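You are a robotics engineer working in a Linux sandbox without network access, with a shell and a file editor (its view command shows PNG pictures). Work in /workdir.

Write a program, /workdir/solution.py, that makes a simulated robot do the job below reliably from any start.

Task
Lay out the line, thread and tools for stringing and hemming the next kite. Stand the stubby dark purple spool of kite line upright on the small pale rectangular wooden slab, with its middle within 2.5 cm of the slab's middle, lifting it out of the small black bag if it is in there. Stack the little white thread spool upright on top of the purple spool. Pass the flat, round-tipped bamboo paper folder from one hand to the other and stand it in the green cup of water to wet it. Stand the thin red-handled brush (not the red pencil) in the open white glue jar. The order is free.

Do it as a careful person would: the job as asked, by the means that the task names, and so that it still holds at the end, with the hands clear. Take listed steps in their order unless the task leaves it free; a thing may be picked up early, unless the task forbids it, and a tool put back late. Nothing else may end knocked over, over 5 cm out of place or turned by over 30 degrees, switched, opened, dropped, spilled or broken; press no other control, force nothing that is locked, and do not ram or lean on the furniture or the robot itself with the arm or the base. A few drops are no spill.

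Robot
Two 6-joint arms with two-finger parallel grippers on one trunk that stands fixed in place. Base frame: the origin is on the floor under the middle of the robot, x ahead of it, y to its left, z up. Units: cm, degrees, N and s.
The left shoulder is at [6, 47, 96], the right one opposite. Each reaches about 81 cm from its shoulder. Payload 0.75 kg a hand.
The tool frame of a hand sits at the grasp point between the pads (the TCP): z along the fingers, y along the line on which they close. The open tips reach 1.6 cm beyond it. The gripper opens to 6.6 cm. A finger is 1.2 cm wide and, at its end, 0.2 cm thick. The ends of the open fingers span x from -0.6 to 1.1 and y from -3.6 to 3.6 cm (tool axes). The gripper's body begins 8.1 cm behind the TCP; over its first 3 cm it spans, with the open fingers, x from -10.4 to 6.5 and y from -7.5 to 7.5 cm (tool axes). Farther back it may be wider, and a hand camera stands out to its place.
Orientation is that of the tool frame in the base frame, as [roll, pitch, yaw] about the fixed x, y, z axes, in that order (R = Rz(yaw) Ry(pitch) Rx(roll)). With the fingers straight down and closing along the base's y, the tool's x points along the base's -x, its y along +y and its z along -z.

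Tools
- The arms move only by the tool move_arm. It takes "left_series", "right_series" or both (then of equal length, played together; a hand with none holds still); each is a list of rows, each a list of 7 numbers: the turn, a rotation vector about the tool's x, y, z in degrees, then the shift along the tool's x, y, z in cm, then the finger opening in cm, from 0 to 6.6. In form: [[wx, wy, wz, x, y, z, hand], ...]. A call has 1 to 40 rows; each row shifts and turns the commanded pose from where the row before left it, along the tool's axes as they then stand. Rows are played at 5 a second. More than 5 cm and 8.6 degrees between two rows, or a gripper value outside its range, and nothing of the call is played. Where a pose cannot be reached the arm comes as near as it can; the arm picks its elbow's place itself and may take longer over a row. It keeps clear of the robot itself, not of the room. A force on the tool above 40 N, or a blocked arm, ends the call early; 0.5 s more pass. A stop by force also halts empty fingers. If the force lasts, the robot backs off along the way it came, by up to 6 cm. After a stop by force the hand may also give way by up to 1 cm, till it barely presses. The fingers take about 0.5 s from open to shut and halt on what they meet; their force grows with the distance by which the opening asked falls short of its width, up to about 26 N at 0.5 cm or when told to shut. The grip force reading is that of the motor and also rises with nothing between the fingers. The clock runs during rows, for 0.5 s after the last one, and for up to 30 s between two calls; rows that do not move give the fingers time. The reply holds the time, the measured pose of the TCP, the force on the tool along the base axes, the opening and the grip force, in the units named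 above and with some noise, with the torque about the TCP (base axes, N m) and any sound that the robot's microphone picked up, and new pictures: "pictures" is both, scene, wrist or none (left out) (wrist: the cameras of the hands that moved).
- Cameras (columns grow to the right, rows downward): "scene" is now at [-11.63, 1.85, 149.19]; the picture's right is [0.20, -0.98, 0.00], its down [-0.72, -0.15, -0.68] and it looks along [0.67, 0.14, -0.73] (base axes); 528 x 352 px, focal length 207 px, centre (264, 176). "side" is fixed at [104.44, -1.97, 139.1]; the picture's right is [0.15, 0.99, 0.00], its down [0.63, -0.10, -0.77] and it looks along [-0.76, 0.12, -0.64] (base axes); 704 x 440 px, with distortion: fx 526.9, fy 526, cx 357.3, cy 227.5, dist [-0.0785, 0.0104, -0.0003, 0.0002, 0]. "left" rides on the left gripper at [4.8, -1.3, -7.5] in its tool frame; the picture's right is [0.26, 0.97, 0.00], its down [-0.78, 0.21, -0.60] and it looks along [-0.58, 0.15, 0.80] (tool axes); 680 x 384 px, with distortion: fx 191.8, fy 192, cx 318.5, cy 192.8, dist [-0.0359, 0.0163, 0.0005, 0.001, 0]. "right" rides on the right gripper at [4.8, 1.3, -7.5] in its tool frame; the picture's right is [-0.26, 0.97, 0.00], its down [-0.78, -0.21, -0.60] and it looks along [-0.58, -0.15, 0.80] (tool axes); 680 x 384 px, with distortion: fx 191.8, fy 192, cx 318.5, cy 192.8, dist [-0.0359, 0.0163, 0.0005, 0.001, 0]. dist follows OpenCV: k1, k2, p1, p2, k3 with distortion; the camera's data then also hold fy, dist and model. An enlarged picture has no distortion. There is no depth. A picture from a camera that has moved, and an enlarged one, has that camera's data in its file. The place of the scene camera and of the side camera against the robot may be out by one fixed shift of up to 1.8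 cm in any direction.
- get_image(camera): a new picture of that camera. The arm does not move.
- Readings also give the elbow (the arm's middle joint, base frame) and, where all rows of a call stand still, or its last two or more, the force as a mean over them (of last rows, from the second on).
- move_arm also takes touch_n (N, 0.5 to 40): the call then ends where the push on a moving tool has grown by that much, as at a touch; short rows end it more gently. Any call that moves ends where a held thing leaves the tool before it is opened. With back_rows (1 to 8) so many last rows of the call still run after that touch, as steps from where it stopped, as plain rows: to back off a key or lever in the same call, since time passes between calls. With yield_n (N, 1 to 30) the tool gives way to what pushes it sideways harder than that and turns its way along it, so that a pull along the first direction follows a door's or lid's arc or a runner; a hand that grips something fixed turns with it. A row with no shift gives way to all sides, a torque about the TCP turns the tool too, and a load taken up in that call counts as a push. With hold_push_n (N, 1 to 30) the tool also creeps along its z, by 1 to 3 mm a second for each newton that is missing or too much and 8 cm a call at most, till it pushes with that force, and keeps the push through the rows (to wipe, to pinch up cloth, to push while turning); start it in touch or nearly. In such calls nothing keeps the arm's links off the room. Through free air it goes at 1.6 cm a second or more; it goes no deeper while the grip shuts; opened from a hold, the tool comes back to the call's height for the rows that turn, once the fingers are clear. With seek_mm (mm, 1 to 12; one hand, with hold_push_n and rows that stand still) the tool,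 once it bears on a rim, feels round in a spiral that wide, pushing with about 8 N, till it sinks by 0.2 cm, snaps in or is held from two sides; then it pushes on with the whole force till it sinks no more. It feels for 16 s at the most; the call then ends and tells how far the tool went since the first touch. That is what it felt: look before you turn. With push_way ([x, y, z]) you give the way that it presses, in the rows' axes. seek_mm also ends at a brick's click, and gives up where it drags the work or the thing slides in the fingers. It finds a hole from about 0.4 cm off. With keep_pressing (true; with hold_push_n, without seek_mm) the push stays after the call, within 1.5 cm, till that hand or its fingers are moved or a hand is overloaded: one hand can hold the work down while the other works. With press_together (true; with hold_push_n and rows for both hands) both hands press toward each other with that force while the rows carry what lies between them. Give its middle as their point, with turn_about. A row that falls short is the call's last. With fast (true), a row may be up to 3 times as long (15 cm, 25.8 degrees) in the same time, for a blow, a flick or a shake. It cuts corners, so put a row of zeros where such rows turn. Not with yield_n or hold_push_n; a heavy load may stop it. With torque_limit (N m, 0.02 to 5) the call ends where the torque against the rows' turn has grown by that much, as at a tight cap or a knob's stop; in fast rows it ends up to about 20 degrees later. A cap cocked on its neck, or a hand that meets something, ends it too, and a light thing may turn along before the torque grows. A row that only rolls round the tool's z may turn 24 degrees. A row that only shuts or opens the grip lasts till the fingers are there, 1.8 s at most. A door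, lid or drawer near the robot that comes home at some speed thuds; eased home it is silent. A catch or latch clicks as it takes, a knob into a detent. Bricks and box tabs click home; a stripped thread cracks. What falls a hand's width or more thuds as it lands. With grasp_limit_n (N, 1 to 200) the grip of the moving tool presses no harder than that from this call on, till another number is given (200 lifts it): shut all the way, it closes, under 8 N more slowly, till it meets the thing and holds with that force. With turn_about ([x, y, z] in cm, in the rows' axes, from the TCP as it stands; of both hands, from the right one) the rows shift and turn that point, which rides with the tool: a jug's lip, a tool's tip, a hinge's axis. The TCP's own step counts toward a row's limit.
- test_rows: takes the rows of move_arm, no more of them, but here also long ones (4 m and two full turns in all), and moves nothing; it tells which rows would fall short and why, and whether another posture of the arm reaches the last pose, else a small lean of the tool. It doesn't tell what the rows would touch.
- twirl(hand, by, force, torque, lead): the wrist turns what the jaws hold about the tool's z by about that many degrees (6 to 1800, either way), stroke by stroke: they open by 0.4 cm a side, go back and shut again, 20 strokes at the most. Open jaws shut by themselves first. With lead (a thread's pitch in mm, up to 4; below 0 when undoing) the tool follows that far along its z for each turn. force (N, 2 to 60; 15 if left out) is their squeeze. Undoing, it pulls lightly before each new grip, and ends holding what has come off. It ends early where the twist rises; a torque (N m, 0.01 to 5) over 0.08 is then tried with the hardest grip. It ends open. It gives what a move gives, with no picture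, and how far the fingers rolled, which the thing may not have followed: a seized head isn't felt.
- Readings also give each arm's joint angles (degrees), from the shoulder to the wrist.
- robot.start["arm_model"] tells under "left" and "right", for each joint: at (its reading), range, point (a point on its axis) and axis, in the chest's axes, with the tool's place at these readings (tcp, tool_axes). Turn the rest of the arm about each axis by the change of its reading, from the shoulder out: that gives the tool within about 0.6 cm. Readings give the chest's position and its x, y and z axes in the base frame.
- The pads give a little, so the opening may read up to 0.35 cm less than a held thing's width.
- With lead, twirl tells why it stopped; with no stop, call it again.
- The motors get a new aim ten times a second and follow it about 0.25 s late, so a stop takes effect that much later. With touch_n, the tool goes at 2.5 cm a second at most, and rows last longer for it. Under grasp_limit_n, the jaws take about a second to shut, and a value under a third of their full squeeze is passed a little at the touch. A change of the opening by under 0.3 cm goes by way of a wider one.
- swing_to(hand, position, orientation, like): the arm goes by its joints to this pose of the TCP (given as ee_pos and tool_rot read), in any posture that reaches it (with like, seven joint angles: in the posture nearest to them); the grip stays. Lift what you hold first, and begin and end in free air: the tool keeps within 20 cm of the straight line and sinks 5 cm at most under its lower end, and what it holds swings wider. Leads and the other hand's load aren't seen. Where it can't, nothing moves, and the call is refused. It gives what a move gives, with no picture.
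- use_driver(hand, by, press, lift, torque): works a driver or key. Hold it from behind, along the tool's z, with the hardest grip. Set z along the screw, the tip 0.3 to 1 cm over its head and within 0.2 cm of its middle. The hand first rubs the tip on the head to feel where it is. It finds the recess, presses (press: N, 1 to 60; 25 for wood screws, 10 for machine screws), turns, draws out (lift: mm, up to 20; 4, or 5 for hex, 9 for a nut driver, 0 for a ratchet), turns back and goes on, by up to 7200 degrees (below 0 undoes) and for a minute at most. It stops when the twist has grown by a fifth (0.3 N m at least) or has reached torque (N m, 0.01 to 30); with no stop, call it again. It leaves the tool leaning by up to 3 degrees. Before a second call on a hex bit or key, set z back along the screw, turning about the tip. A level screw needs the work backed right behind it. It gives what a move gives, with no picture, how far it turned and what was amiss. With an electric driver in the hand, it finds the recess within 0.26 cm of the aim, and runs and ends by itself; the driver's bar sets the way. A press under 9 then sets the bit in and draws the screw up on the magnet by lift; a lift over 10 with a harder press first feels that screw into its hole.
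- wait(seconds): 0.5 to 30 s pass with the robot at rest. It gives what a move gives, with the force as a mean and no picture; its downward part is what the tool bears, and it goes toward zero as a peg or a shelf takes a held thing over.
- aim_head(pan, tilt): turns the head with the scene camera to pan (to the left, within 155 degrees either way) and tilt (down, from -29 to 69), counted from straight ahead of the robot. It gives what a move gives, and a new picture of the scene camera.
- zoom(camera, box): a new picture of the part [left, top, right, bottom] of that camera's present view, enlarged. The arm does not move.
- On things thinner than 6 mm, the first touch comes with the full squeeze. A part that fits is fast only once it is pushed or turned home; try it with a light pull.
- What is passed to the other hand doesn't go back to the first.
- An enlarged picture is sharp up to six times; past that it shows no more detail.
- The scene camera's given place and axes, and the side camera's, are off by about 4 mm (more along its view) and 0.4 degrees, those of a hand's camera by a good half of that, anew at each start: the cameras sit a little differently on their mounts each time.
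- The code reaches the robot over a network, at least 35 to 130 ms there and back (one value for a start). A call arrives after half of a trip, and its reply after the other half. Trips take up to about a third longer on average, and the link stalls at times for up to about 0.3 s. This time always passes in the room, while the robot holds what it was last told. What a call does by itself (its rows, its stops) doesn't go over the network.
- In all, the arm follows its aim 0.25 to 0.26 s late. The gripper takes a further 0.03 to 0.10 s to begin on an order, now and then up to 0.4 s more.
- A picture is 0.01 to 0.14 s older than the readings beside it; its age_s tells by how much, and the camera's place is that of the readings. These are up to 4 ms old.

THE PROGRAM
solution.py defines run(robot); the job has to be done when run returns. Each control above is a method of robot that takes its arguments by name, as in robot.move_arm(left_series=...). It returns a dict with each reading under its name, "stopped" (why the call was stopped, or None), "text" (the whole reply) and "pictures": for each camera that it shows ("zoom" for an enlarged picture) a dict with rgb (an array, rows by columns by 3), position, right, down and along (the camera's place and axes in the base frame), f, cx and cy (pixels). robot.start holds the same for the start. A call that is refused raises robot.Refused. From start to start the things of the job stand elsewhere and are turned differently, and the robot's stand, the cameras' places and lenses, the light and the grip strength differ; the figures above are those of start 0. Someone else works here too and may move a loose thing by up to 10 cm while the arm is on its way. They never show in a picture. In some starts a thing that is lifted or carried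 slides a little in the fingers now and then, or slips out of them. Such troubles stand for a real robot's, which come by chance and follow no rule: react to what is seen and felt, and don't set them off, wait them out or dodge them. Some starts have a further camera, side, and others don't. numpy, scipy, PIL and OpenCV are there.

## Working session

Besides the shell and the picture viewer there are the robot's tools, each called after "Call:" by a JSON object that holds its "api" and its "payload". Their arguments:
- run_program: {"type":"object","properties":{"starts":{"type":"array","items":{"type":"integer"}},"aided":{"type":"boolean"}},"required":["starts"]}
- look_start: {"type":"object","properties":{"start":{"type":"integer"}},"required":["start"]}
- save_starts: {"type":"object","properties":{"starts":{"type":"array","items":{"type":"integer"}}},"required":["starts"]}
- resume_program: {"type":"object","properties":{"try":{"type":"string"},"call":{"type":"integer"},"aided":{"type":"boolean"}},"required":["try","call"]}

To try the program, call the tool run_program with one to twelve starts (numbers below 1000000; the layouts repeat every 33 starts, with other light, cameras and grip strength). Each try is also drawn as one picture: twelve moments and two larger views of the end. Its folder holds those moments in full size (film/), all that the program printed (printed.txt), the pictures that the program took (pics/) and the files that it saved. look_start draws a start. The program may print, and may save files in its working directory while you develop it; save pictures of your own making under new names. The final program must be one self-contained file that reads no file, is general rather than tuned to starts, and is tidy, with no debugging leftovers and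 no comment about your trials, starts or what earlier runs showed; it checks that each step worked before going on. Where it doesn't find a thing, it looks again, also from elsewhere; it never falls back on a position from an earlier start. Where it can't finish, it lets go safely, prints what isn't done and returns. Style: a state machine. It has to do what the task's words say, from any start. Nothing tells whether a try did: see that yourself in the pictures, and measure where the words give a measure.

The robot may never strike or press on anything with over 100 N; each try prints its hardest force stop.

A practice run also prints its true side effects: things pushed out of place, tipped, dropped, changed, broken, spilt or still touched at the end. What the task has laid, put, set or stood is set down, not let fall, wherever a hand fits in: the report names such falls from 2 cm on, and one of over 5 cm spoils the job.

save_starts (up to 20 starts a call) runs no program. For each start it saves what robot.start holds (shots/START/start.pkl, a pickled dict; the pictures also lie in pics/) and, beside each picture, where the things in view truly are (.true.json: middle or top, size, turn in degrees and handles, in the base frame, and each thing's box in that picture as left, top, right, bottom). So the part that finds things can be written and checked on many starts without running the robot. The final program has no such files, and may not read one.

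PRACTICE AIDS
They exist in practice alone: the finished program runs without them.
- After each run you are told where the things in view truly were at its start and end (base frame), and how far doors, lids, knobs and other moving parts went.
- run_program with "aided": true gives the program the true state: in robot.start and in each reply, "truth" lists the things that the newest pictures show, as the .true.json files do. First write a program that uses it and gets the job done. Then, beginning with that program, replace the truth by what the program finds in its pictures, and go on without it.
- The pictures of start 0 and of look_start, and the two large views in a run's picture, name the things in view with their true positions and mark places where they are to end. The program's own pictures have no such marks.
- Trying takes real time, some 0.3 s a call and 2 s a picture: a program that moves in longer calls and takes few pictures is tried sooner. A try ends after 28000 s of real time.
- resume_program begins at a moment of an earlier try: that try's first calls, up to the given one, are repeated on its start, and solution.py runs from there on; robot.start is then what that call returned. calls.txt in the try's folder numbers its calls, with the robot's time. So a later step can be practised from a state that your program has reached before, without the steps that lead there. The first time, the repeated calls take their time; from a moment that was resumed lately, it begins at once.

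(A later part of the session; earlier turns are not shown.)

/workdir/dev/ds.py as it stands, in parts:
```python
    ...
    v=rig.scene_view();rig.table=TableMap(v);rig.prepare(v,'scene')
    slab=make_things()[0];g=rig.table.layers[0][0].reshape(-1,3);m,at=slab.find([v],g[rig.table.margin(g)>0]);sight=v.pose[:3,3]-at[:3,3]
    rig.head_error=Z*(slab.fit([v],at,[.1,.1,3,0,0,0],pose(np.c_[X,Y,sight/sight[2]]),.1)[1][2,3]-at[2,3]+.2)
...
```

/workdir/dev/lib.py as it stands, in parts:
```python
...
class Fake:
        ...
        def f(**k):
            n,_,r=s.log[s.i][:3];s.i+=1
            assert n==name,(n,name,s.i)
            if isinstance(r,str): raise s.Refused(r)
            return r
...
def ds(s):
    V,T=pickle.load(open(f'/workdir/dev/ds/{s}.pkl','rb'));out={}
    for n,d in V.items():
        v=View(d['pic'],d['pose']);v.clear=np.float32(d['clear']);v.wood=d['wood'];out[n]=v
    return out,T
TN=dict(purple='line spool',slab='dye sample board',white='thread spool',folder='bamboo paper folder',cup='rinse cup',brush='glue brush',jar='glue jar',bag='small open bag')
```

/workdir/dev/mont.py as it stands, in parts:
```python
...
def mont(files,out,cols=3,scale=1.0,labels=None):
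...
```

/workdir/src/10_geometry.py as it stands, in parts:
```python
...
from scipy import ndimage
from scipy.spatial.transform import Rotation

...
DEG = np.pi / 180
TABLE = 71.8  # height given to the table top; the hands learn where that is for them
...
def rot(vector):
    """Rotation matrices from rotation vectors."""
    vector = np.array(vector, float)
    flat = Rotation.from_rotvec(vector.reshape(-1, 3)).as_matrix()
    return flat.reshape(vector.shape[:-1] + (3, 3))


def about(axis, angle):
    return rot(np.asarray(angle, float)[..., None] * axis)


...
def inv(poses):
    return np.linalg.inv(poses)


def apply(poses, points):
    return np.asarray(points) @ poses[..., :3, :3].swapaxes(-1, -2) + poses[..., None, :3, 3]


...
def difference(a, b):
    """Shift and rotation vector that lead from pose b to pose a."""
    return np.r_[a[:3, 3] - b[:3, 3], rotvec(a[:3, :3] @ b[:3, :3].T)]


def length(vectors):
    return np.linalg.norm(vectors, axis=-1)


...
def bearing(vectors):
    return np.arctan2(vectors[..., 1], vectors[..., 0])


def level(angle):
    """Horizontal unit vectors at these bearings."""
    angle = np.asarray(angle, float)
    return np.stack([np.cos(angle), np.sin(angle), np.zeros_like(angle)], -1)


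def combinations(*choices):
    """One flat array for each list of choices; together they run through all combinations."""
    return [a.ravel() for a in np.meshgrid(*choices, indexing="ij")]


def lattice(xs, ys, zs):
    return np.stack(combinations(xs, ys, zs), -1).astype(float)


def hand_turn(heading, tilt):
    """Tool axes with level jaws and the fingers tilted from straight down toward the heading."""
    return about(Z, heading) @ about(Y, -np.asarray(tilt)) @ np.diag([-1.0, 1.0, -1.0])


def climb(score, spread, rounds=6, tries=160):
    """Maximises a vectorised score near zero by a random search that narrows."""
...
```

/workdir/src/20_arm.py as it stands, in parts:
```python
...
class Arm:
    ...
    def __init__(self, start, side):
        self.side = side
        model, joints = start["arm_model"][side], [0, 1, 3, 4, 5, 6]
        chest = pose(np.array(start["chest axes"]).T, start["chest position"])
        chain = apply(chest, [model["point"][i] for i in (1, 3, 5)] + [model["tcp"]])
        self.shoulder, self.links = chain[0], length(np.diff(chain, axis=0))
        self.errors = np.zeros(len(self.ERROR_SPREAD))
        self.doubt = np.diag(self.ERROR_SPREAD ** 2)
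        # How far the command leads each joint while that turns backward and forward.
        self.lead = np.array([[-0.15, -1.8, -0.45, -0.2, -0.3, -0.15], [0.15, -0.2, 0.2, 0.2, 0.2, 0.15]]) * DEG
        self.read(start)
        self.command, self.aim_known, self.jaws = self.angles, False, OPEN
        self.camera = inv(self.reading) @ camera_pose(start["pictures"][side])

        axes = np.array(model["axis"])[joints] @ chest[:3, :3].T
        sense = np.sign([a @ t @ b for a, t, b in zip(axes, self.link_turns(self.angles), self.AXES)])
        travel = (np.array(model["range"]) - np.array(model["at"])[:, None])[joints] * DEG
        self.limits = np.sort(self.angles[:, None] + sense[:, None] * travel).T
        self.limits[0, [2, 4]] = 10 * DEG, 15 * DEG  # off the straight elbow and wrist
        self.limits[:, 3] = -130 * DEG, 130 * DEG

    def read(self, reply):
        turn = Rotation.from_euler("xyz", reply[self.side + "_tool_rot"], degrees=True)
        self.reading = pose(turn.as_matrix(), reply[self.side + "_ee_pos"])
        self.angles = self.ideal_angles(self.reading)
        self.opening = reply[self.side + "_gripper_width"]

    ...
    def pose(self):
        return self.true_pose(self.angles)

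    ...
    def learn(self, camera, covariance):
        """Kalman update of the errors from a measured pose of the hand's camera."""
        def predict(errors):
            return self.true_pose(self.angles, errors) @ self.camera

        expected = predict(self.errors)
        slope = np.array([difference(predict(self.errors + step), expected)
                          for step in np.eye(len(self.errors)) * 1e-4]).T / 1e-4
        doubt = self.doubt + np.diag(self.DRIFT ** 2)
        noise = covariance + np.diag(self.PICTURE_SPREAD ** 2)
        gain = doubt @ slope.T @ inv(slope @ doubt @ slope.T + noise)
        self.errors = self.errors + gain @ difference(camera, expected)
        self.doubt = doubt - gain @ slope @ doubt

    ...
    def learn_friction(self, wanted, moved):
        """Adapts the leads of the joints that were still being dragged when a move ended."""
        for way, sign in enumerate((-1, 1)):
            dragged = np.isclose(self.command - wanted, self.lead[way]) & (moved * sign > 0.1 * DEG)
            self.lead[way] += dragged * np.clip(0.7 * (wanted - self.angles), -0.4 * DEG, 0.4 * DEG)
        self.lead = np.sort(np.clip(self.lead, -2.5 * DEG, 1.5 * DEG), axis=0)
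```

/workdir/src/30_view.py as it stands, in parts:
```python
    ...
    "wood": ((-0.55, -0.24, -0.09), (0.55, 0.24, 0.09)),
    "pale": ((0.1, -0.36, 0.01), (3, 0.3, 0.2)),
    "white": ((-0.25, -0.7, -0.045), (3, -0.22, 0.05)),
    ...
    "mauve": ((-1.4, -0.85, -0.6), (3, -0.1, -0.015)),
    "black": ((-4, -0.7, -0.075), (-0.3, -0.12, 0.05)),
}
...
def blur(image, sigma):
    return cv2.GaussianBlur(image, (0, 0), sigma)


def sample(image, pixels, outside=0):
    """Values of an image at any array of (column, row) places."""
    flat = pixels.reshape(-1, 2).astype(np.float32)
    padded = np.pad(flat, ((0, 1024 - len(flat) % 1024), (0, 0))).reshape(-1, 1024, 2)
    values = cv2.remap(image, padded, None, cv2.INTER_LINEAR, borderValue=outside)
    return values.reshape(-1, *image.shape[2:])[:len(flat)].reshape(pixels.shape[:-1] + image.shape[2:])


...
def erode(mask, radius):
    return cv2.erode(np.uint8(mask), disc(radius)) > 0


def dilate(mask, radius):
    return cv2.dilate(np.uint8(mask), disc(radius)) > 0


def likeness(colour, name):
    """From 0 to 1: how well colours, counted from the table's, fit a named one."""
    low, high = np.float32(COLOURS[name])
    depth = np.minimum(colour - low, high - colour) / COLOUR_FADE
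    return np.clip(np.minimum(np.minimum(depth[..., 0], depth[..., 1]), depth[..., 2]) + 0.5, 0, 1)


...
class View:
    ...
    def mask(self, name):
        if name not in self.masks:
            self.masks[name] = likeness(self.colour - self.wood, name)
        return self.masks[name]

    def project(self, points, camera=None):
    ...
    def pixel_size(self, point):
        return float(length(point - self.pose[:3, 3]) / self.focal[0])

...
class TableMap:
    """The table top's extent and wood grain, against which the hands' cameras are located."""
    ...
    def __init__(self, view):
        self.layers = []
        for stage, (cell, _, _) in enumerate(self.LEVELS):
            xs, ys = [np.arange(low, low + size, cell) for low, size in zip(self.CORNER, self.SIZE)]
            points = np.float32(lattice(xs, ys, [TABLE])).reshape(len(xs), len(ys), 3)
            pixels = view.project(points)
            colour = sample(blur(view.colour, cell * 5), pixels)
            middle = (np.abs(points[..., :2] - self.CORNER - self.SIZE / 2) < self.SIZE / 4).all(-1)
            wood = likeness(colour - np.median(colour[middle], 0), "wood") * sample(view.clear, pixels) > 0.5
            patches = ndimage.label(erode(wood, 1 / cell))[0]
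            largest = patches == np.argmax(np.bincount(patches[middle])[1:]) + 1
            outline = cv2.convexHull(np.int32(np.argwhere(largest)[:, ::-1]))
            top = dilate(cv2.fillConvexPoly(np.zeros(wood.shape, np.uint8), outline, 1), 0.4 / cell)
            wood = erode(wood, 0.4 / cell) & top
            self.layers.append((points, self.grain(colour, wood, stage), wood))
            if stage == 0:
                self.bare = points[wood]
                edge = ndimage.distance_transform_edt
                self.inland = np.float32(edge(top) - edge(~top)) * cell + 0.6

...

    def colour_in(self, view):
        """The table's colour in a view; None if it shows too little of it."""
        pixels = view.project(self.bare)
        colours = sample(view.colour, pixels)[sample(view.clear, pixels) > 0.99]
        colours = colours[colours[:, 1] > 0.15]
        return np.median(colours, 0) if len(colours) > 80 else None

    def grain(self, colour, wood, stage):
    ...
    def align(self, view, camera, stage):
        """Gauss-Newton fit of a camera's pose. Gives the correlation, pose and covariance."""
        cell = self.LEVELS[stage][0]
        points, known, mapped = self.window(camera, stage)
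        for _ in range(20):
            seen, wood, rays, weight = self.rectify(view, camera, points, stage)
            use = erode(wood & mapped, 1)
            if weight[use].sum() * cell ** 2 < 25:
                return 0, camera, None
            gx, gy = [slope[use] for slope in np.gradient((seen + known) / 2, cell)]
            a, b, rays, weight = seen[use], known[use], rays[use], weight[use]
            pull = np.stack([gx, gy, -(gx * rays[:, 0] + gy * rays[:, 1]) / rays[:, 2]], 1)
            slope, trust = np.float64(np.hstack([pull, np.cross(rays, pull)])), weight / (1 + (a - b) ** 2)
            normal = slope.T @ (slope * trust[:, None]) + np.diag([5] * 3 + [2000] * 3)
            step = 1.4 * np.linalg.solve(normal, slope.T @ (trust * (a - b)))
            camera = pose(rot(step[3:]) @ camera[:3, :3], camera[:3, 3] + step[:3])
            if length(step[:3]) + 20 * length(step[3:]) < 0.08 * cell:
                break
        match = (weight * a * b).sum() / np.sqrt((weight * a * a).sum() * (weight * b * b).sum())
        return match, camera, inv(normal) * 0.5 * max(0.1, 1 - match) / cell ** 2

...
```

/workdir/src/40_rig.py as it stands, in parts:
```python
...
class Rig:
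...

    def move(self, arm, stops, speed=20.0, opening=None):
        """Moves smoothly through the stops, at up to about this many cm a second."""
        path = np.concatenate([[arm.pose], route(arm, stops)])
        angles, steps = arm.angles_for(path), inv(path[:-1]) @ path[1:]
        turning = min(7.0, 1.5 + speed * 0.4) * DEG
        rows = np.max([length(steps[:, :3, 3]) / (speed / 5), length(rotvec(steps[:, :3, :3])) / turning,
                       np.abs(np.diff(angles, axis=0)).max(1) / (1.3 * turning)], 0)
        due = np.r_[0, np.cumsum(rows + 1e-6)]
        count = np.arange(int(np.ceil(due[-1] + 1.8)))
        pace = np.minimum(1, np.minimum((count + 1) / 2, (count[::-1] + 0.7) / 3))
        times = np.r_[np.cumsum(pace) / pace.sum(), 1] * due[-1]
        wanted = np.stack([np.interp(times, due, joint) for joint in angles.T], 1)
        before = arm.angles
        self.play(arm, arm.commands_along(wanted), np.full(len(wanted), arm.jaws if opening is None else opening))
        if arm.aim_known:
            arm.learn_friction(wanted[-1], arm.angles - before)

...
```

View /tmp/a.png

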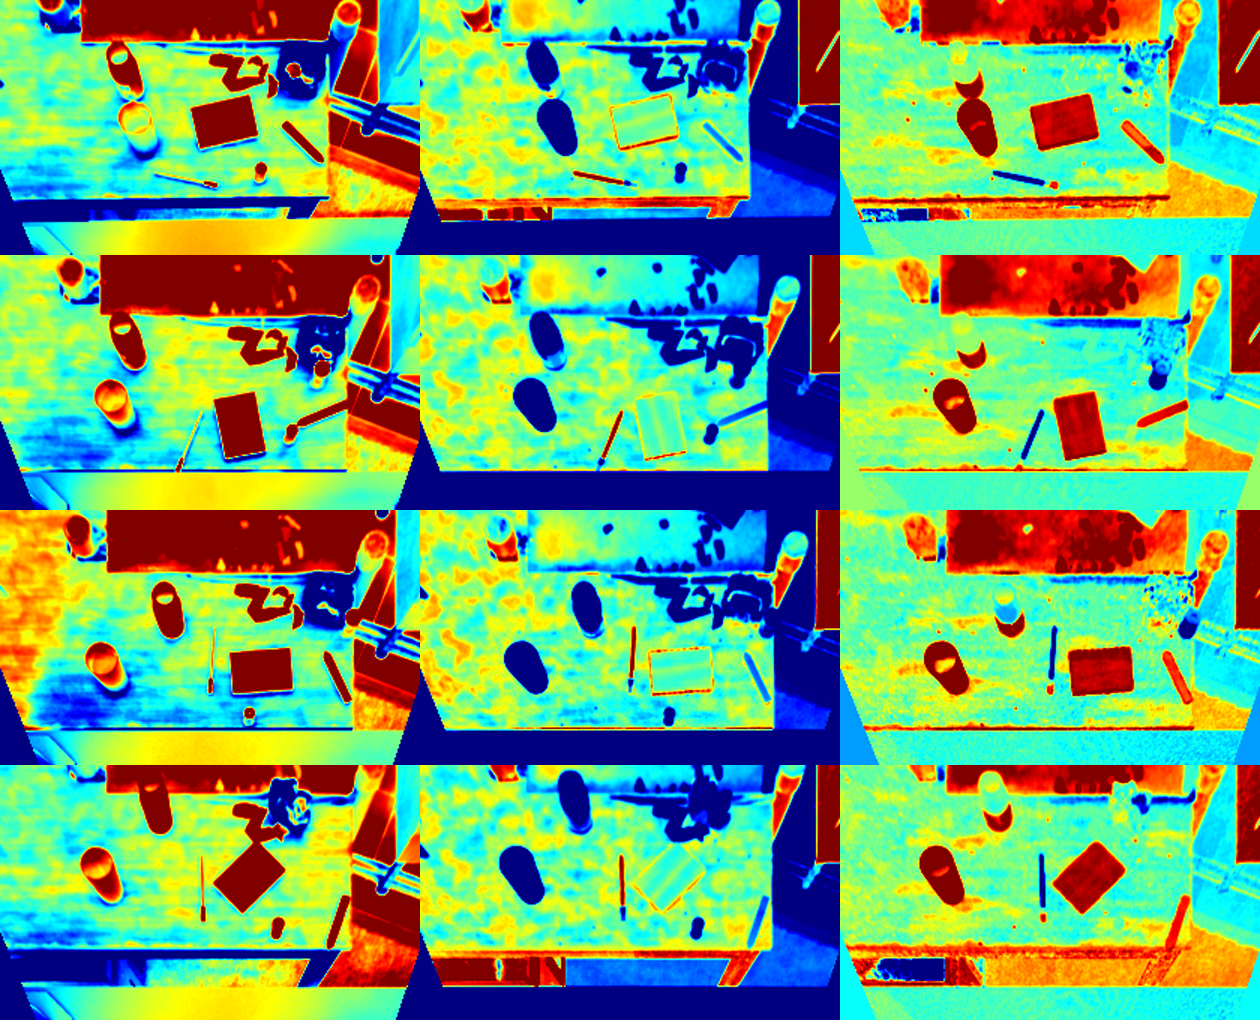

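```bash
cd /workdir && python3 - <<'E'
p='src/30_view.py';s=open(p).read()
s=s.replace('''    "pale": ((0.1''','''    "plain wood": ((-0.6, -0.16, -0.035), (0.6, 0.16, 0.035)),
    "pale": ((0.1''')
a=s.index('            wood = likeness(colour - np.median');b=s.index('    def colour_in')
s=s[:a]+'''            loose, plain = [likeness(colour - np.median(colour[middle], 0), name) * sample(view.clear, pixels) > 0.5
                            for name in ("wood", "plain wood")]
            patches = ndimage.label(erode(plain, 0.8 / cell))[0]
            large = dilate((patches > 0) & (np.bincount(patches.ravel())[patches] * cell ** 2 > 40), 0.8 / cell)
            wood = erode(loose, 0.6 / cell) & large
            self.layers.append((points, self.grain(colour, wood, stage), wood))
            if stage == 0:
                outline = cv2.boxPoints(cv2.minAreaRect(np.int32(np.argwhere(large)[:, ::-1])))
                self.top = dilate(cv2.fillConvexPoly(np.zeros(wood.shape, np.uint8), np.int32(outline), 1), 1)
                self.points, self.bare, self.roomy = points, points[wood], points[erode(large, 3.5 / cell)]

'''+s[b:]
s=s.replace("return match, camera, inv(normal) * 0.5 * max","return match, camera, inv(normal) * 1.5 * max")
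open(p,'w').write(s)

p='src/20_arm.py';s=open(p).read()
s=s.replace("[[-0.15, -1.8, -0.45, -0.2, -0.3, -0.15], [0.15, -0.2, 0.2, 0.2, 0.2, 0.15]]","[[-0.2, -1.85, -0.6, -0.25, -0.35, -0.25], [0.2, -0.25, 0.25, 0.25, 0.3, 0.25]]")
s=s.replace('''        gain = doubt @ slope.T @ inv(slope @ doubt @ slope.T + noise)
        self.errors = self.errors + gain @ difference(camera, expected)
''','''        surprise, spread = difference(camera, expected), slope @ doubt @ slope.T + noise
        oddness = max(1, surprise @ inv(spread) @ surprise / 15)
        gain = doubt @ slope.T @ inv(spread + (oddness ** 2 - 1) * covariance)
        self.errors = self.errors + gain @ surprise
''')
s=s.replace('''Kalman update of the errors from a measured pose of the hand's camera."""''','''Kalman update of the errors from a measured pose of the hand's camera; odd ones count less."""''')
s=s.replace("np.clip(0.7 * (wanted - self.angles), -0.4 * DEG, 0.4 * DEG)","np.clip(0.5 * (wanted - self.angles), -0.25 * DEG, 0.25 * DEG)")
open(p,'w').write(s)

p='src/10_geometry.py';s=open(p).read()
s=s.replace("from scipy.spatial.transform","from scipy.spatial import ConvexHull\nfrom scipy.spatial.transform")
s=s.replace('''def hand_turn(''','''def circle(step):
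    """Angles all round, this many degrees apart."""
    return np.arange(0, 360, step) * DEG


def filled(corners, spacing=1.5):
    """Points about this far apart throughout a convex body, its edges included."""
    corners = corners[::len(corners) // 40 + 1]
    a, b = np.triu_indices(len(corners))
    points = np.linspace(corners[a], corners[b], 24).reshape(-1, 3)
    points = points[np.argsort(-length(points - corners.mean(0)))]
    return points[np.unique(np.floor(points / spacing), axis=0, return_index=True)[1]]


def hand_turn(''')
open(p,'w').write(s)

p='src/40_rig.py';s=open(p).read()
s=s.replace("def move(self, arm, stops, speed=20.0, opening=None):","def move(self, arm, stops, speed=18.0, opening=None, touching=False):")
s=s.replace("        if arm.aim_known:\n            arm.learn_friction","        if arm.aim_known and not touching:\n            arm.learn_friction")
open(p,'w').write(s)
E
cat > src/50_things.py <<'E'
# ---------------------------------------------------------------- the things

class Edge:
    """The outline of one convex part of a thing in one view, less what nearer parts hide."""

    def __init__(self, view, at, part, nearer):
        corners, self.colour, weight = part
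        self.view, self.pixel = view, view.pixel_size(at[:3, 3])
        pixels = view.project(apply(at, corners))
        order = cv2.convexHull(pixels, returnPoints=False)[:, 0]
        self.hull, loop = pixels[order], corners[np.r_[order, order[0]]]
        run = np.r_[0, np.cumsum(length(np.diff(loop, axis=0)))]
        count = int(np.clip(run[-1] * 2, 10, 44))
        marks = (np.arange(count) + 0.5) * run[-1] / count
        points, ahead = [np.stack([np.interp(marks + step, run, c) for c in loop.T], 1) for step in (-0.03, 0.03)]
        shown = [all(cv2.pointPolygonTest(edge.hull, pixel.tolist(), True) < -1 for edge in nearer)
                 for pixel in view.project(apply(at, points))]
        self.points, self.ahead = np.float32(points[shown]), np.float32(ahead[shown])
        breadth = 2 * cv2.contourArea(self.hull) / (cv2.arcLength(self.hull, True) + 1e-6) * self.pixel
        self.weight = weight * np.clip(breadth / 0.4, 0.01, 1) * run[-1] / count / max(self.pixel, 0.06)

    def evidence(self, poses, softness):
        """For each pose: how much of the outline the view confirms, and how much it could show."""
        pixels, ahead = [self.view.project(apply(np.float32(poses), p)) for p in (self.points, self.ahead)]
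        along = np.moveaxis(ahead - pixels, -1, 0)
        x, y = along / (np.hypot(*along) + 1e-6)
        edges = sample(self.view.edges(softness / self.pixel), pixels)
        seen = np.tanh(np.maximum(edges[..., 0] * (x * x - y * y) + edges[..., 1] * 2 * x * y, -0.3))
        inward = np.stack([-y, x], -1) * max(2, 0.8 * softness / self.pixel)
        if self.colour:
            inside, outside = sample(self.view.mask(self.colour), np.array([pixels + inward, pixels - inward]))
            seen = (seen - 0.6 * outside * np.clip(1 - 2 * seen, 0, 1)) * (0.2 + 0.8 * inside)
        clear = sample(self.view.clear, pixels) * (1 - 0.8 * sample(self.view.mask("black"), pixels + inward))
        return self.weight * np.array([(seen * clear).sum(-1), clear.sum(-1)])


class Shape:
    """Convex parts, each as (corners, colour, weight), that can be fitted to pictures."""

    def __init__(self, parts):
        self.parts = parts
        self.corners = np.vstack([corners for corners, _, _ in parts])
        self.half = np.abs(self.corners).max(0)

    def matcher(self, views, at):
        """A function that tells, from 0 to 1, how well poses near this one fit the views."""
        edges, whole = [], 0
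        for view in views:
            nearer = []
            for part in sorted(self.parts, key=lambda part: view.pixel_size(apply(at, part[0]).mean(0))):
                nearer.append(Edge(view, at, part, nearer))
            edges += [edge for edge in nearer if len(edge.points)]
            whole = max(whole, sum(edge.weight * len(edge.points) for edge in nearer))

        def match(poses, softness=0, credit=0):
            confirmed, shown = sum(edge.evidence(poses, softness) for edge in edges)
            hidden = 0.35 * np.maximum(whole - shown, 0)
            return (confirmed + credit * hidden) / (shown + hidden)

        return match

    def fit(self, views, guess, spread, pivot=None, softness=0.2):
        """The best match near a guess, and its pose. The spread is along and about the pivot's axes."""
        pivot = pose(place=guess[:3, 3]) if pivot is None else pivot
        match, best = self.matcher(views, guess), np.zeros(6)

        def moved(steps):
            return pivot @ pose(rot((steps * spread)[..., 3:]), (steps * spread)[..., :3]) @ inv(pivot) @ guess

        for soft, reach, rounds in ((softness, 1, 3), (0, 0.3, 4)):
            best = best + climb(lambda e: match(moved(best + e), soft) - 0.004 * ((best + e) ** 2).sum(-1),
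                                reach * (np.array(spread) > 0), rounds)
        return float(match(moved(best))), moved(best)

    def best_of(self, views, stacks, spread, sifting=1):
        """The best fit from among stacks of similar poses, which the first few views sift."""
        trials, guesses = [], []
        for poses in filter(len, stacks):
            scores = self.matcher(views[:sifting], poses[len(poses) // 2])(poses, 0.25)
            trials += [(scores[i], poses[i]) for i in np.argsort(-scores)[:60]]
        for _, trial in sorted(trials, key=lambda entry: -entry[0])[:400]:
            if len(guesses) < 5 and all(length((trial - guess)[:3, 2:].T).sum() > 1.3 for guess in guesses):
                guesses.append(trial)
        return best_fit(self.fit(views, guess, spread) for guess in guesses)


def best_fit(fits):
    return max(fits, key=lambda fit: fit[0], default=(0, None))


class Thing(Shape):
    """A thing of the job. Its frame is at its middle, with z up when it stands.

    Each way in which it can rest is given as its turns, and as (point, colour) pairs that a
    place must show to be worth trying. A match under `least` does not count as finding it.
    """

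    def __init__(self, name, least, parts, rests):
        super().__init__(parts)
        self.name, self.least, self.rests = name, least, rests
        self.body = filled(self.corners)
        self.is_stick = self.half[2] > 5 * self.half[1]
        self.sliding = [0.3, 0.3, 0, 0, 0, 0.3 / self.half.max()]
        self.pose, self.seen = None, False

    @property
    def place(self):
        return self.pose[:3, 3]

    @property
    def top(self):
        return self.place + Z * self.half[2]

    @property
    def stands(self):
        return abs(self.pose[2, 2]) > 0.6

    def resting(self, view, ground):
        """Stacks of poses in which it might rest on these points, by the colours in a view."""
        for turns, probes in self.rests:
            for turn in turns:
                places = ground - Z * (self.corners @ turn[2]).min()
                for point, colour in probes:
                    places = places[sample(view.mask(colour), view.project(places + turn @ point)) > 0.2]
                yield pose(turn, places)

    def leaning(self, vessel):
        """Stacks of poses in which it might lean on a vessel's rim from within."""
        for toward, spin in zip(*combinations(circle(30), circle(30)[:6])):
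            veer, lean, inset = combinations(np.arange(-12, 13, 6) * DEG, np.arange(14, 43, 4) * DEG, [0.5, 1, 1.5])
            turns = rot(level(toward + veer + 90 * DEG) * lean[:, None]) @ about(Z, spin)
            yield self.sunk(vessel, turns, vessel.half[0] - inset, 0.5)

    def sunk(self, vessel, turns, offset, foot):
        """Poses that cross a vessel's mouth this far off its middle, with the foot this high."""
        axis = turns[..., 2]
        inside = (2 * vessel.half[2] - foot) / axis[:, 2:]
        return pose(turns, vessel.top + level(bearing(axis)) * offset[:, None] + axis * (self.half[2] - inside))

    def upper_end(self):
        """The part that shows above a vessel."""
        return Shape([(np.maximum(corners, [-9, -9, 2.5]), colour, weight)
                      for corners, colour, weight in self.parts if corners[:, 2].max() > 2.5])


def turned(*profile):
    """Corners of a round body, from its (radius, z) pairs."""
    return np.vstack([level(circle(9)) * radius + Z * z for radius, z in profile])


def lying(headings):
    return about(Z, headings) @ about(Y, 90 * DEG)


def spool(name, least, flange, waist, hole, height, colour, end_colour):
    parts = [(turned((waist, -height / 2), (waist, height / 2)), colour, 0.7)]
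    for end in (-height / 2, height / 2):
        parts += [(turned((flange, end)), end_colour, 1), (turned((hole, end * 1.001)), None, 1.4)]
    return Thing(name, least, parts, [([np.eye(3)], [(0.6 * flange * X + height / 2 * Z, end_colour)]),
                                      (lying(circle(12)[:15]), [(-waist * X, colour)])])


def make_things():
    slab = Thing("slab", 0.55,
                 [(lattice([-5.5, 5.5], [-8, 8], [0.45]), "pale", 1), (lattice([-5.5, 5.5], [-8, 8], [-0.45]), None, 0.3)],
                 [(about(Z, circle(8)), [(4 * X + 6 * Y, "pale"), (-4 * X, "pale")])])
    cup = Thing("cup", 0.35,
                [(turned((3.1, -4.25), (3.85, 4.25)), "green", 1), (turned((3.8, 4.25)), "green", 1)],
                [([np.eye(3)], [(-3 * Z, "green")])])
    jar = Thing("glue jar", 0.38,
                [(turned((3.0, -4.6), (3.38, -4.2), (3.38, 2.0), (2.8, 3.0)), "light", 1),
                 (turned((2.8, 4.55)), "light", 0.6), (turned((2.4, 4.6)), None, 0.6)],
                [([np.eye(3)], [(0 * Z, "light")])])
    purple = spool("purple spool", 0.25, 2.1, 1.85, 0.8, 4.0, "purple", "mauve")
    white = spool("white spool", 0.42, 1.4, 1.25, 0.33, 4.3, "white", "white")
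    flank = np.array([[0, 1.05, 7.45], [0, 1.05, -5.7], [0, 0.8, -6.6], [0, 0.3, -7.4]])
    folder = Thing("paper folder", 0.54,
                   [(np.vstack([flank, flank * [1, -1, 1]]) + X * face, "pale", 1) for face in (-0.33, 0.33)],
                   [(lying(circle(5)), [(5 * Z, "pale"), (-5 * Z, "pale")])])
    head = np.vstack([lattice([-0.3, 0.3], [-0.5, 0.5], [-4.7]), lattice([-0.2, 0.2], [-0.62, 0.62], [-8.65])])
    brush = Thing("brush", 0.35,
                  [(turned((0.35, -4.7), (0.28, 8.65)), "red", 1), (head, "light", 1.5)],
                  [(lying(circle(5)), [(along * Z, "red")]) for along in (-3, 5)])
    return slab, cup, jar, purple, white, folder, brush


class Bench:
    """Where the things on the table were last seen."""

    def __init__(self, rig):
        self.rig = rig
        self.things = make_things()
        self.slab, self.cup, self.jar, self.purple, self.white, self.folder, self.brush = self.things
        self.vessels = {self.folder: self.cup, self.brush: self.jar}
        self.bag = None

    def support(self, points, border=0.0):
        """The height of the table or the slab at these points."""
        if self.slab.pose is None:
            return np.full(len(points), TABLE)
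        over = (np.abs(apply(inv(self.slab.pose), points)) < self.slab.half + border)[:, :2].all(-1)
        return np.where(over, self.slab.top[2], TABLE)

    def ground(self, thing, reach):
        """The points on which a thing may rest, within some reach of where it was."""
        points = self.rig.table.points[self.rig.table.top]
        if thing is not self.slab:
            points[:, 2] = self.support(points)
        if thing is self.white and self.purple.seen and self.purple.stands:
            points = np.vstack([points, self.purple.top + lattice(*[np.arange(-1.6, 1.7, 0.4)] * 2, [0])])
        return points if thing.pose is None else points[length((points - thing.place)[:, :2]) < reach]

    def sightings(self, thing, views, reach):
        """Fits of a thing, the likeliest first: where it was, in its vessel, at rest anywhere."""
        if thing.pose is not None and not (thing.is_stick and thing.stands):
            yield thing.fit(views, thing.pose, thing.sliding)
        vessel = self.vessels.get(thing)
        for view in views:
            yield thing.best_of(sorted(views, key=lambda other: other is not view),
                                thing.resting(view, self.ground(thing, reach)), thing.sliding)
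            if view is views[0] and vessel and vessel.seen:
                match, at = thing.upper_end().best_of(views, thing.leaning(vessel), [0.2] * 3 + [0.03, 0.03, 0.1], 3)
                yield match + thing.least - 0.35, at

    def locate(self, thing, views, reach=np.inf):
        """Finds a thing in the views, if they show it."""
        best = 0, None
        for sighting in self.sightings(thing, views, reach):
            best = best_fit([best, sighting])
            if best[0] > thing.least + 0.2:
                break
        if best[1] is not None and len(views) > 1 and best[0] < 0.7:
            propped = thing.fit(views, best[1], [0.3, 0.3, 0.3] + [0.25 / thing.half.max()] * 3)
            best = propped if propped[0] > best[0] + 0.12 else best
        thing.seen = best[0] > thing.least
        if thing.seen:
            thing.pose = best[1]

    def locate_bag(self, view):
        table = self.rig.table
        pixels = view.project(table.points + 2 * Z)
        dark = (sample(view.mask("black") * view.clear, pixels) > 0.6) & dilate(table.top, 3)
        patches = ndimage.label(dilate(erode(dark, 2), 4))[0] * dark
        sizes = np.bincount(patches.ravel(), minlength=2)[1:]
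        self.bag = None
        if sizes.max() > 200:
            points = table.points[patches == sizes.argmax() + 1]
            self.bag = np.percentile(points, [3, 97], axis=0).mean(0)

    def obstacles(self, ignored=None):
        """Points to keep the hands off: the things, the bag and the robot's own stand."""
        points = [apply(thing.pose, thing.body) for thing in self.things
                  if thing.pose is not None and thing is not ignored]
        if self.bag is not None and ignored is not self.purple:
            points.append(self.bag + turned((5.5, 2), (5.5, 4.5), (3, 4.5))[::2])
        for arm in self.rig.arms.values():
            stand = [lattice([18.5], np.linspace(0, 1.2, 24) * arm.shoulder[1], [83.5]),
                     arm.shoulder + turned((9, -9), (8, -4), (8, 1))[::3]]
            points.append(np.vstack(stand) + arm.errors[16:19])
        return np.vstack(points)


E
cat > /tmp/t.py <<'E'
exec(open('/workdir/dev/lib.py').read())
class R: pass
bf=best_fit;last=[0]
def best_fit(f):
    r=bf(f);last[0]=r[0];return r
def similarity(A,B): return np.polyfit(A[:,0]+1j*A[:,1],B[:,0]+1j*B[:,1],1)
ims=[]
for s in range(99,110):
    V,T=ds(s);r=R();r.table=TableMap(V['scene']);B=Bench(r);vs=[V[n] for n in('scene','left','right')];M=[];t=time.time()
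    for th in B.things: B.locate(th,vs);M.append(last[0])
    B.locate_bag(vs[0]);N=['slab','cup','jar','purple','white','folder','brush']
    A=np.array([T[TN[n]]['centre'] for n in N+['bag']]);P=np.array([th.place if th.seen else [0,0,0] for th in B.things]+[B.bag]);ok=[0,1,2,4,5,6]
    e=abs(np.polyval(similarity(A[ok],P[ok]),A[:,0]+1j*A[:,1])-P[:,0]-1j*P[:,1])
    print(s,'%.1fs'%(time.time()-t),*['%s %.2f(%.1f,%.1f)'%(n[:3],m,x,z) for n,m,x,z in zip(N+['bag'],M+[0],e,(P-A)[:,2])])
    ims.append(np.uint8(np.dstack([r.table.top,r.table.layers[0][2],r.table.layers[0][2]])[::-1,::-1]*255))
mont(ims,'/tmp/a.png',4)
E
sed -i "s/g=rig.table.layers\[0\]\[0\].reshape(-1,3);m,at=slab.find(\[v\],g\[rig.table.margin(g)>0\])/m,at=slab.best_of([v],slab.resting(v,rig.table.points[rig.table.top]),slab.sliding)/" dev/ds.py; python3 dev/ds.py; python3 /tmp/t.py
```

```text
99 purple 0.52/0.3 slab 0.34/0.3 white 0.13/0.2 folder 0.07/0.1 brush 0.59/0.9 cup 0.08/0.2 jar 0.09/0.1
100 purple 0.18/0.3 slab 0.15/0.2 white 0.08/0.0 folder 0.03/0.1 brush 0.50/0.4 cup 0.03/0.0 jar 0.12/0.1
101 purple 0.17/0.1 slab 0.24/0.4 white 0.09/0.1 folder 0.09/0.1 brush 0.21/0.2 cup 0.11/0.1 jar 0.04/0.0
102 purple 0.28/0.5 slab 0.02/0.2 white 0.15/0.6 folder 0.03/0.2 brush 0.32/0.0 cup 0.04/0.2 jar 0.06/0.0
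103 purple 0.47/0.2 slab 0.21/0.6 white 0.02/0.1 folder 0.10/0.1 brush 0.22/0.1 cup 0.06/0.1 jar 0.12/0.1
104 purple 0.38/0.5 slab 0.52/0.6 white 0.08/0.1 folder 0.02/0.0 brush 0.70/0.5 cup 0.09/0.1 jar 0.13/0.1
105 purple 0.23/0.4 slab 0.14/0.4 white 0.07/0.1 folder 0.04/0.1 brush 0.26/0.2 cup 0.08/0.0 jar 0.06/0.1
106 purple 1.41/1.6 slab 0.24/0.3 white 0.11/0.2 folder 0.03/0.1 brush 0.42/0.6 cup 0.09/0.1 jar 0.07/0.1
107 purple 0.27/0.6 slab 0.12/0.3 white 0.06/0.2 folder 0.42/0.5 brush 0.36/0.2 cup 0.06/0.1 jar 0.15/0.2
108 purple 1.14/1.2 slab 0.66/0.7 white 0.15/0.1 folder 0.08/0.1 brush 0.56/0.3 cup 0.10/0.1 jar 0.07/0.1
109 purple 0.44/0.1 slab 0.35/0.2 white 0.15/0.2 folder 0.09/0.1 brush 0.29/0.3 cup 0.07/0.2 jar 0.04/0.1
99 9.3s sla 0.93(0.0,0.1) cup 0.76(0.1,-0.0) jar 0.61(0.0,0.0) pur 0.57(0.1,0.0) whi 0.87(0.1,0.1) fol 0.81(0.0,0.0) bru 0.77(0.1,0.1) bag 0.00(2.9,-1.6)
100 8.7s sla 0.93(0.0,0.1) cup 0.80(0.1,-0.0) jar 0.72(0.0,0.0) pur 0.73(0.1,0.0) whi 0.85(0.1,0.1) fol 0.81(0.0,0.0) bru 0.79(0.1,0.1) bag 0.00(1.3,-1.6)
101 9.8s sla 0.94(0.1,0.1) cup 0.81(0.1,-0.0) jar 0.68(0.1,0.0) pur 0.62(0.1,0.0) whi 0.87(0.1,0.1) fol 0.85(0.0,0.0) bru 0.80(0.1,0.1) bag 0.00(3.5,-1.6)Traceback (most recent call last):
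  File "/tmp/t.py", line 12, in <module>
    A=np.array([T[TN[n]]['centre'] for n in N+['bag']]);P=np.array([th.place if th.seen else [0,0,0] for th in B.things]+[B.bag]);ok=[0,1,2,4,5,6]
                                                          ~~~~~~~~^^^^^^^^^^^^^^^^^^^^^^^^^^^^^^^^^^^^^^^^^^^^^^^^^^^^^^^^^^^^^^^
ValueError: setting an array element with a sequence. The requested array has an inhomogeneous shape after 1 dimensions. The detected shape was (8,) + inhomogeneous part.
```

View /tmp/a.png

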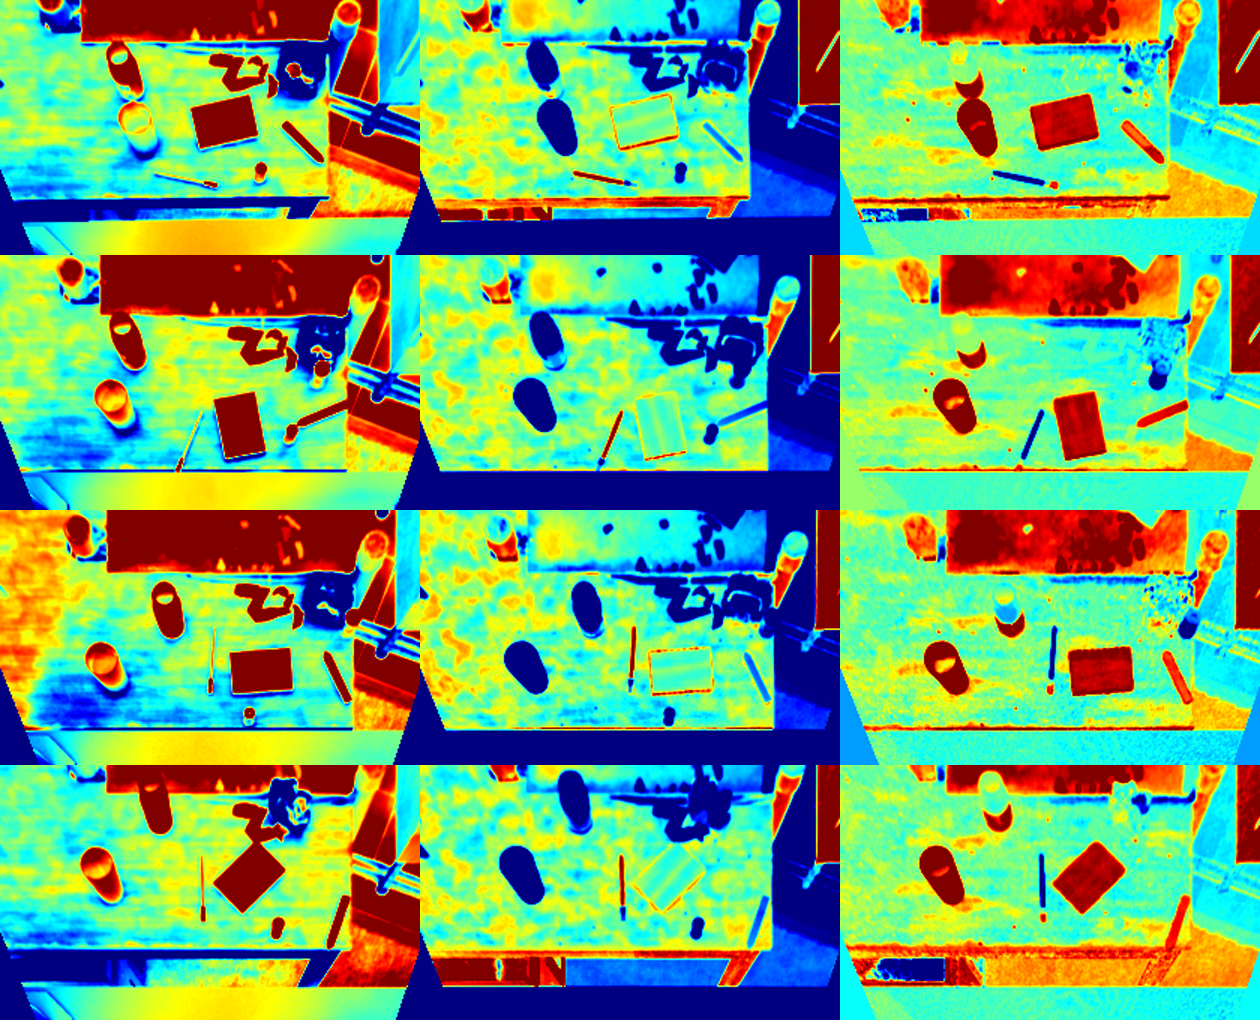

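```bash
cd /workdir && python3 - <<'E'
p='src/30_view.py';s=open(p).read()
s=s.replace('''    "black": (''','''    "grey": ((-4, -0.8, -0.075), (0.35, -0.2, 0.05)),
    "black": (''')
open(p,'w').write(s)
p='src/50_things.py';s=open(p).read()
a=s.index('        table = self.rig.table\n        pixels');b=s.index('    def obstacles')
s=s[:a]+'''        """The bag is the densest dark grey patch on the table."""
        table = self.rig.table
        density = blur(sample(view.mask("grey") * view.clear, view.project(table.points + 2 * Z)) * table.top, 10)
        self.bag = table.points.reshape(-1, 3)[density.argmax()] if density.max() > 0.35 else None

'''+s[b:]
open(p,'w').write(s)
E
python3 /tmp/t.py | cut -c1-220 && echo ok
```

```text
99 8.6s sla 0.93(0.0,0.1) cup 0.76(0.1,-0.0) jar 0.61(0.0,0.0) pur 0.57(0.1,0.0) whi 0.87(0.1,0.1) fol 0.81(0.0,0.0) bru 0.77(0.1,0.1) bag 0.00(1.8,-1.6)
100 10.6s sla 0.93(0.0,0.1) cup 0.80(0.1,-0.0) jar 0.72(0.0,0.0) pur 0.73(0.1,0.0) whi 0.85(0.1,0.1) fol 0.81(0.0,0.0) bru 0.79(0.1,0.1) bag 0.00(1.5,-1.6)
101 10.9s sla 0.94(0.1,0.1) cup 0.81(0.1,-0.0) jar 0.68(0.1,0.0) pur 0.62(0.1,0.0) whi 0.87(0.1,0.1) fol 0.85(0.0,0.0) bru 0.80(0.1,0.1) bag 0.00(1.8,-1.6)
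102 11.0s sla 0.92(0.0,0.1) cup 0.80(0.1,-0.0) jar 0.72(0.1,0.0) pur 0.76(0.1,0.0) whi 0.85(0.0,0.1) fol 0.86(0.0,0.0) bru 0.77(0.1,0.1) bag 0.00(1.1,-1.6)
103 11.3s sla 0.94(0.0,0.1) cup 0.80(0.1,-0.0) jar 0.74(0.0,0.0) pur 0.74(0.1,0.0) whi 0.83(0.1,0.1) fol 0.83(0.0,0.0) bru 0.80(0.1,0.1) bag 0.00(1.1,-1.6)
104 10.8s sla 0.93(0.0,0.1) cup 0.77(0.0,-0.0) jar 0.73(0.1,0.0) pur 0.73(0.1,0.0) whi 0.87(0.0,0.1) fol 0.84(0.0,0.0) bru 0.83(0.0,0.1) bag 0.00(0.9,-1.6)
105 10.3s sla 0.94(0.1,0.1) cup 0.82(0.0,-0.0) jar 0.78(0.0,0.0) pur 0.67(0.1,0.0) whi 0.85(0.0,0.1) fol 0.88(0.1,0.0) bru 0.71(0.0,0.1) bag 0.00(2.1,-1.6)
106 10.3s sla 0.87(0.0,0.1) cup 0.82(0.0,-0.0) jar 0.77(0.1,0.0) pur 0.28(0.2,0.0) whi 0.79(0.1,0.1) fol 0.85(0.1,0.0) bru 0.75(0.2,0.1) bag 0.00(1.9,-2.1)
107 11.8s sla 0.91(0.0,0.1) cup 0.83(0.1,-0.0) jar 0.73(0.1,0.0) pur 0.65(0.1,0.0) whi 0.81(0.1,0.1) fol 0.83(0.0,0.0) bru 0.74(0.1,0.1) bag 0.00(1.7,-1.6)
108 9.7s sla 0.95(0.0,0.1) cup 0.79(0.0,-0.0) jar 0.73(0.1,0.0) pur 0.61(0.1,0.0) whi 0.81(0.0,0.1) fol 0.82(0.0,0.0) bru 0.78(0.0,0.1) bag 0.00(2.1,-1.7)
109 11.8s sla 0.93(0.1,0.1) cup 0.81(0.1,-0.0) jar 0.67(0.1,0.0) pur 0.67(0.1,0.0) whi 0.79(0.0,0.1) fol 0.81(0.0,0.0) bru 0.83(0.0,0.1) bag 0.00(1.9,-1.9)
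ok
```

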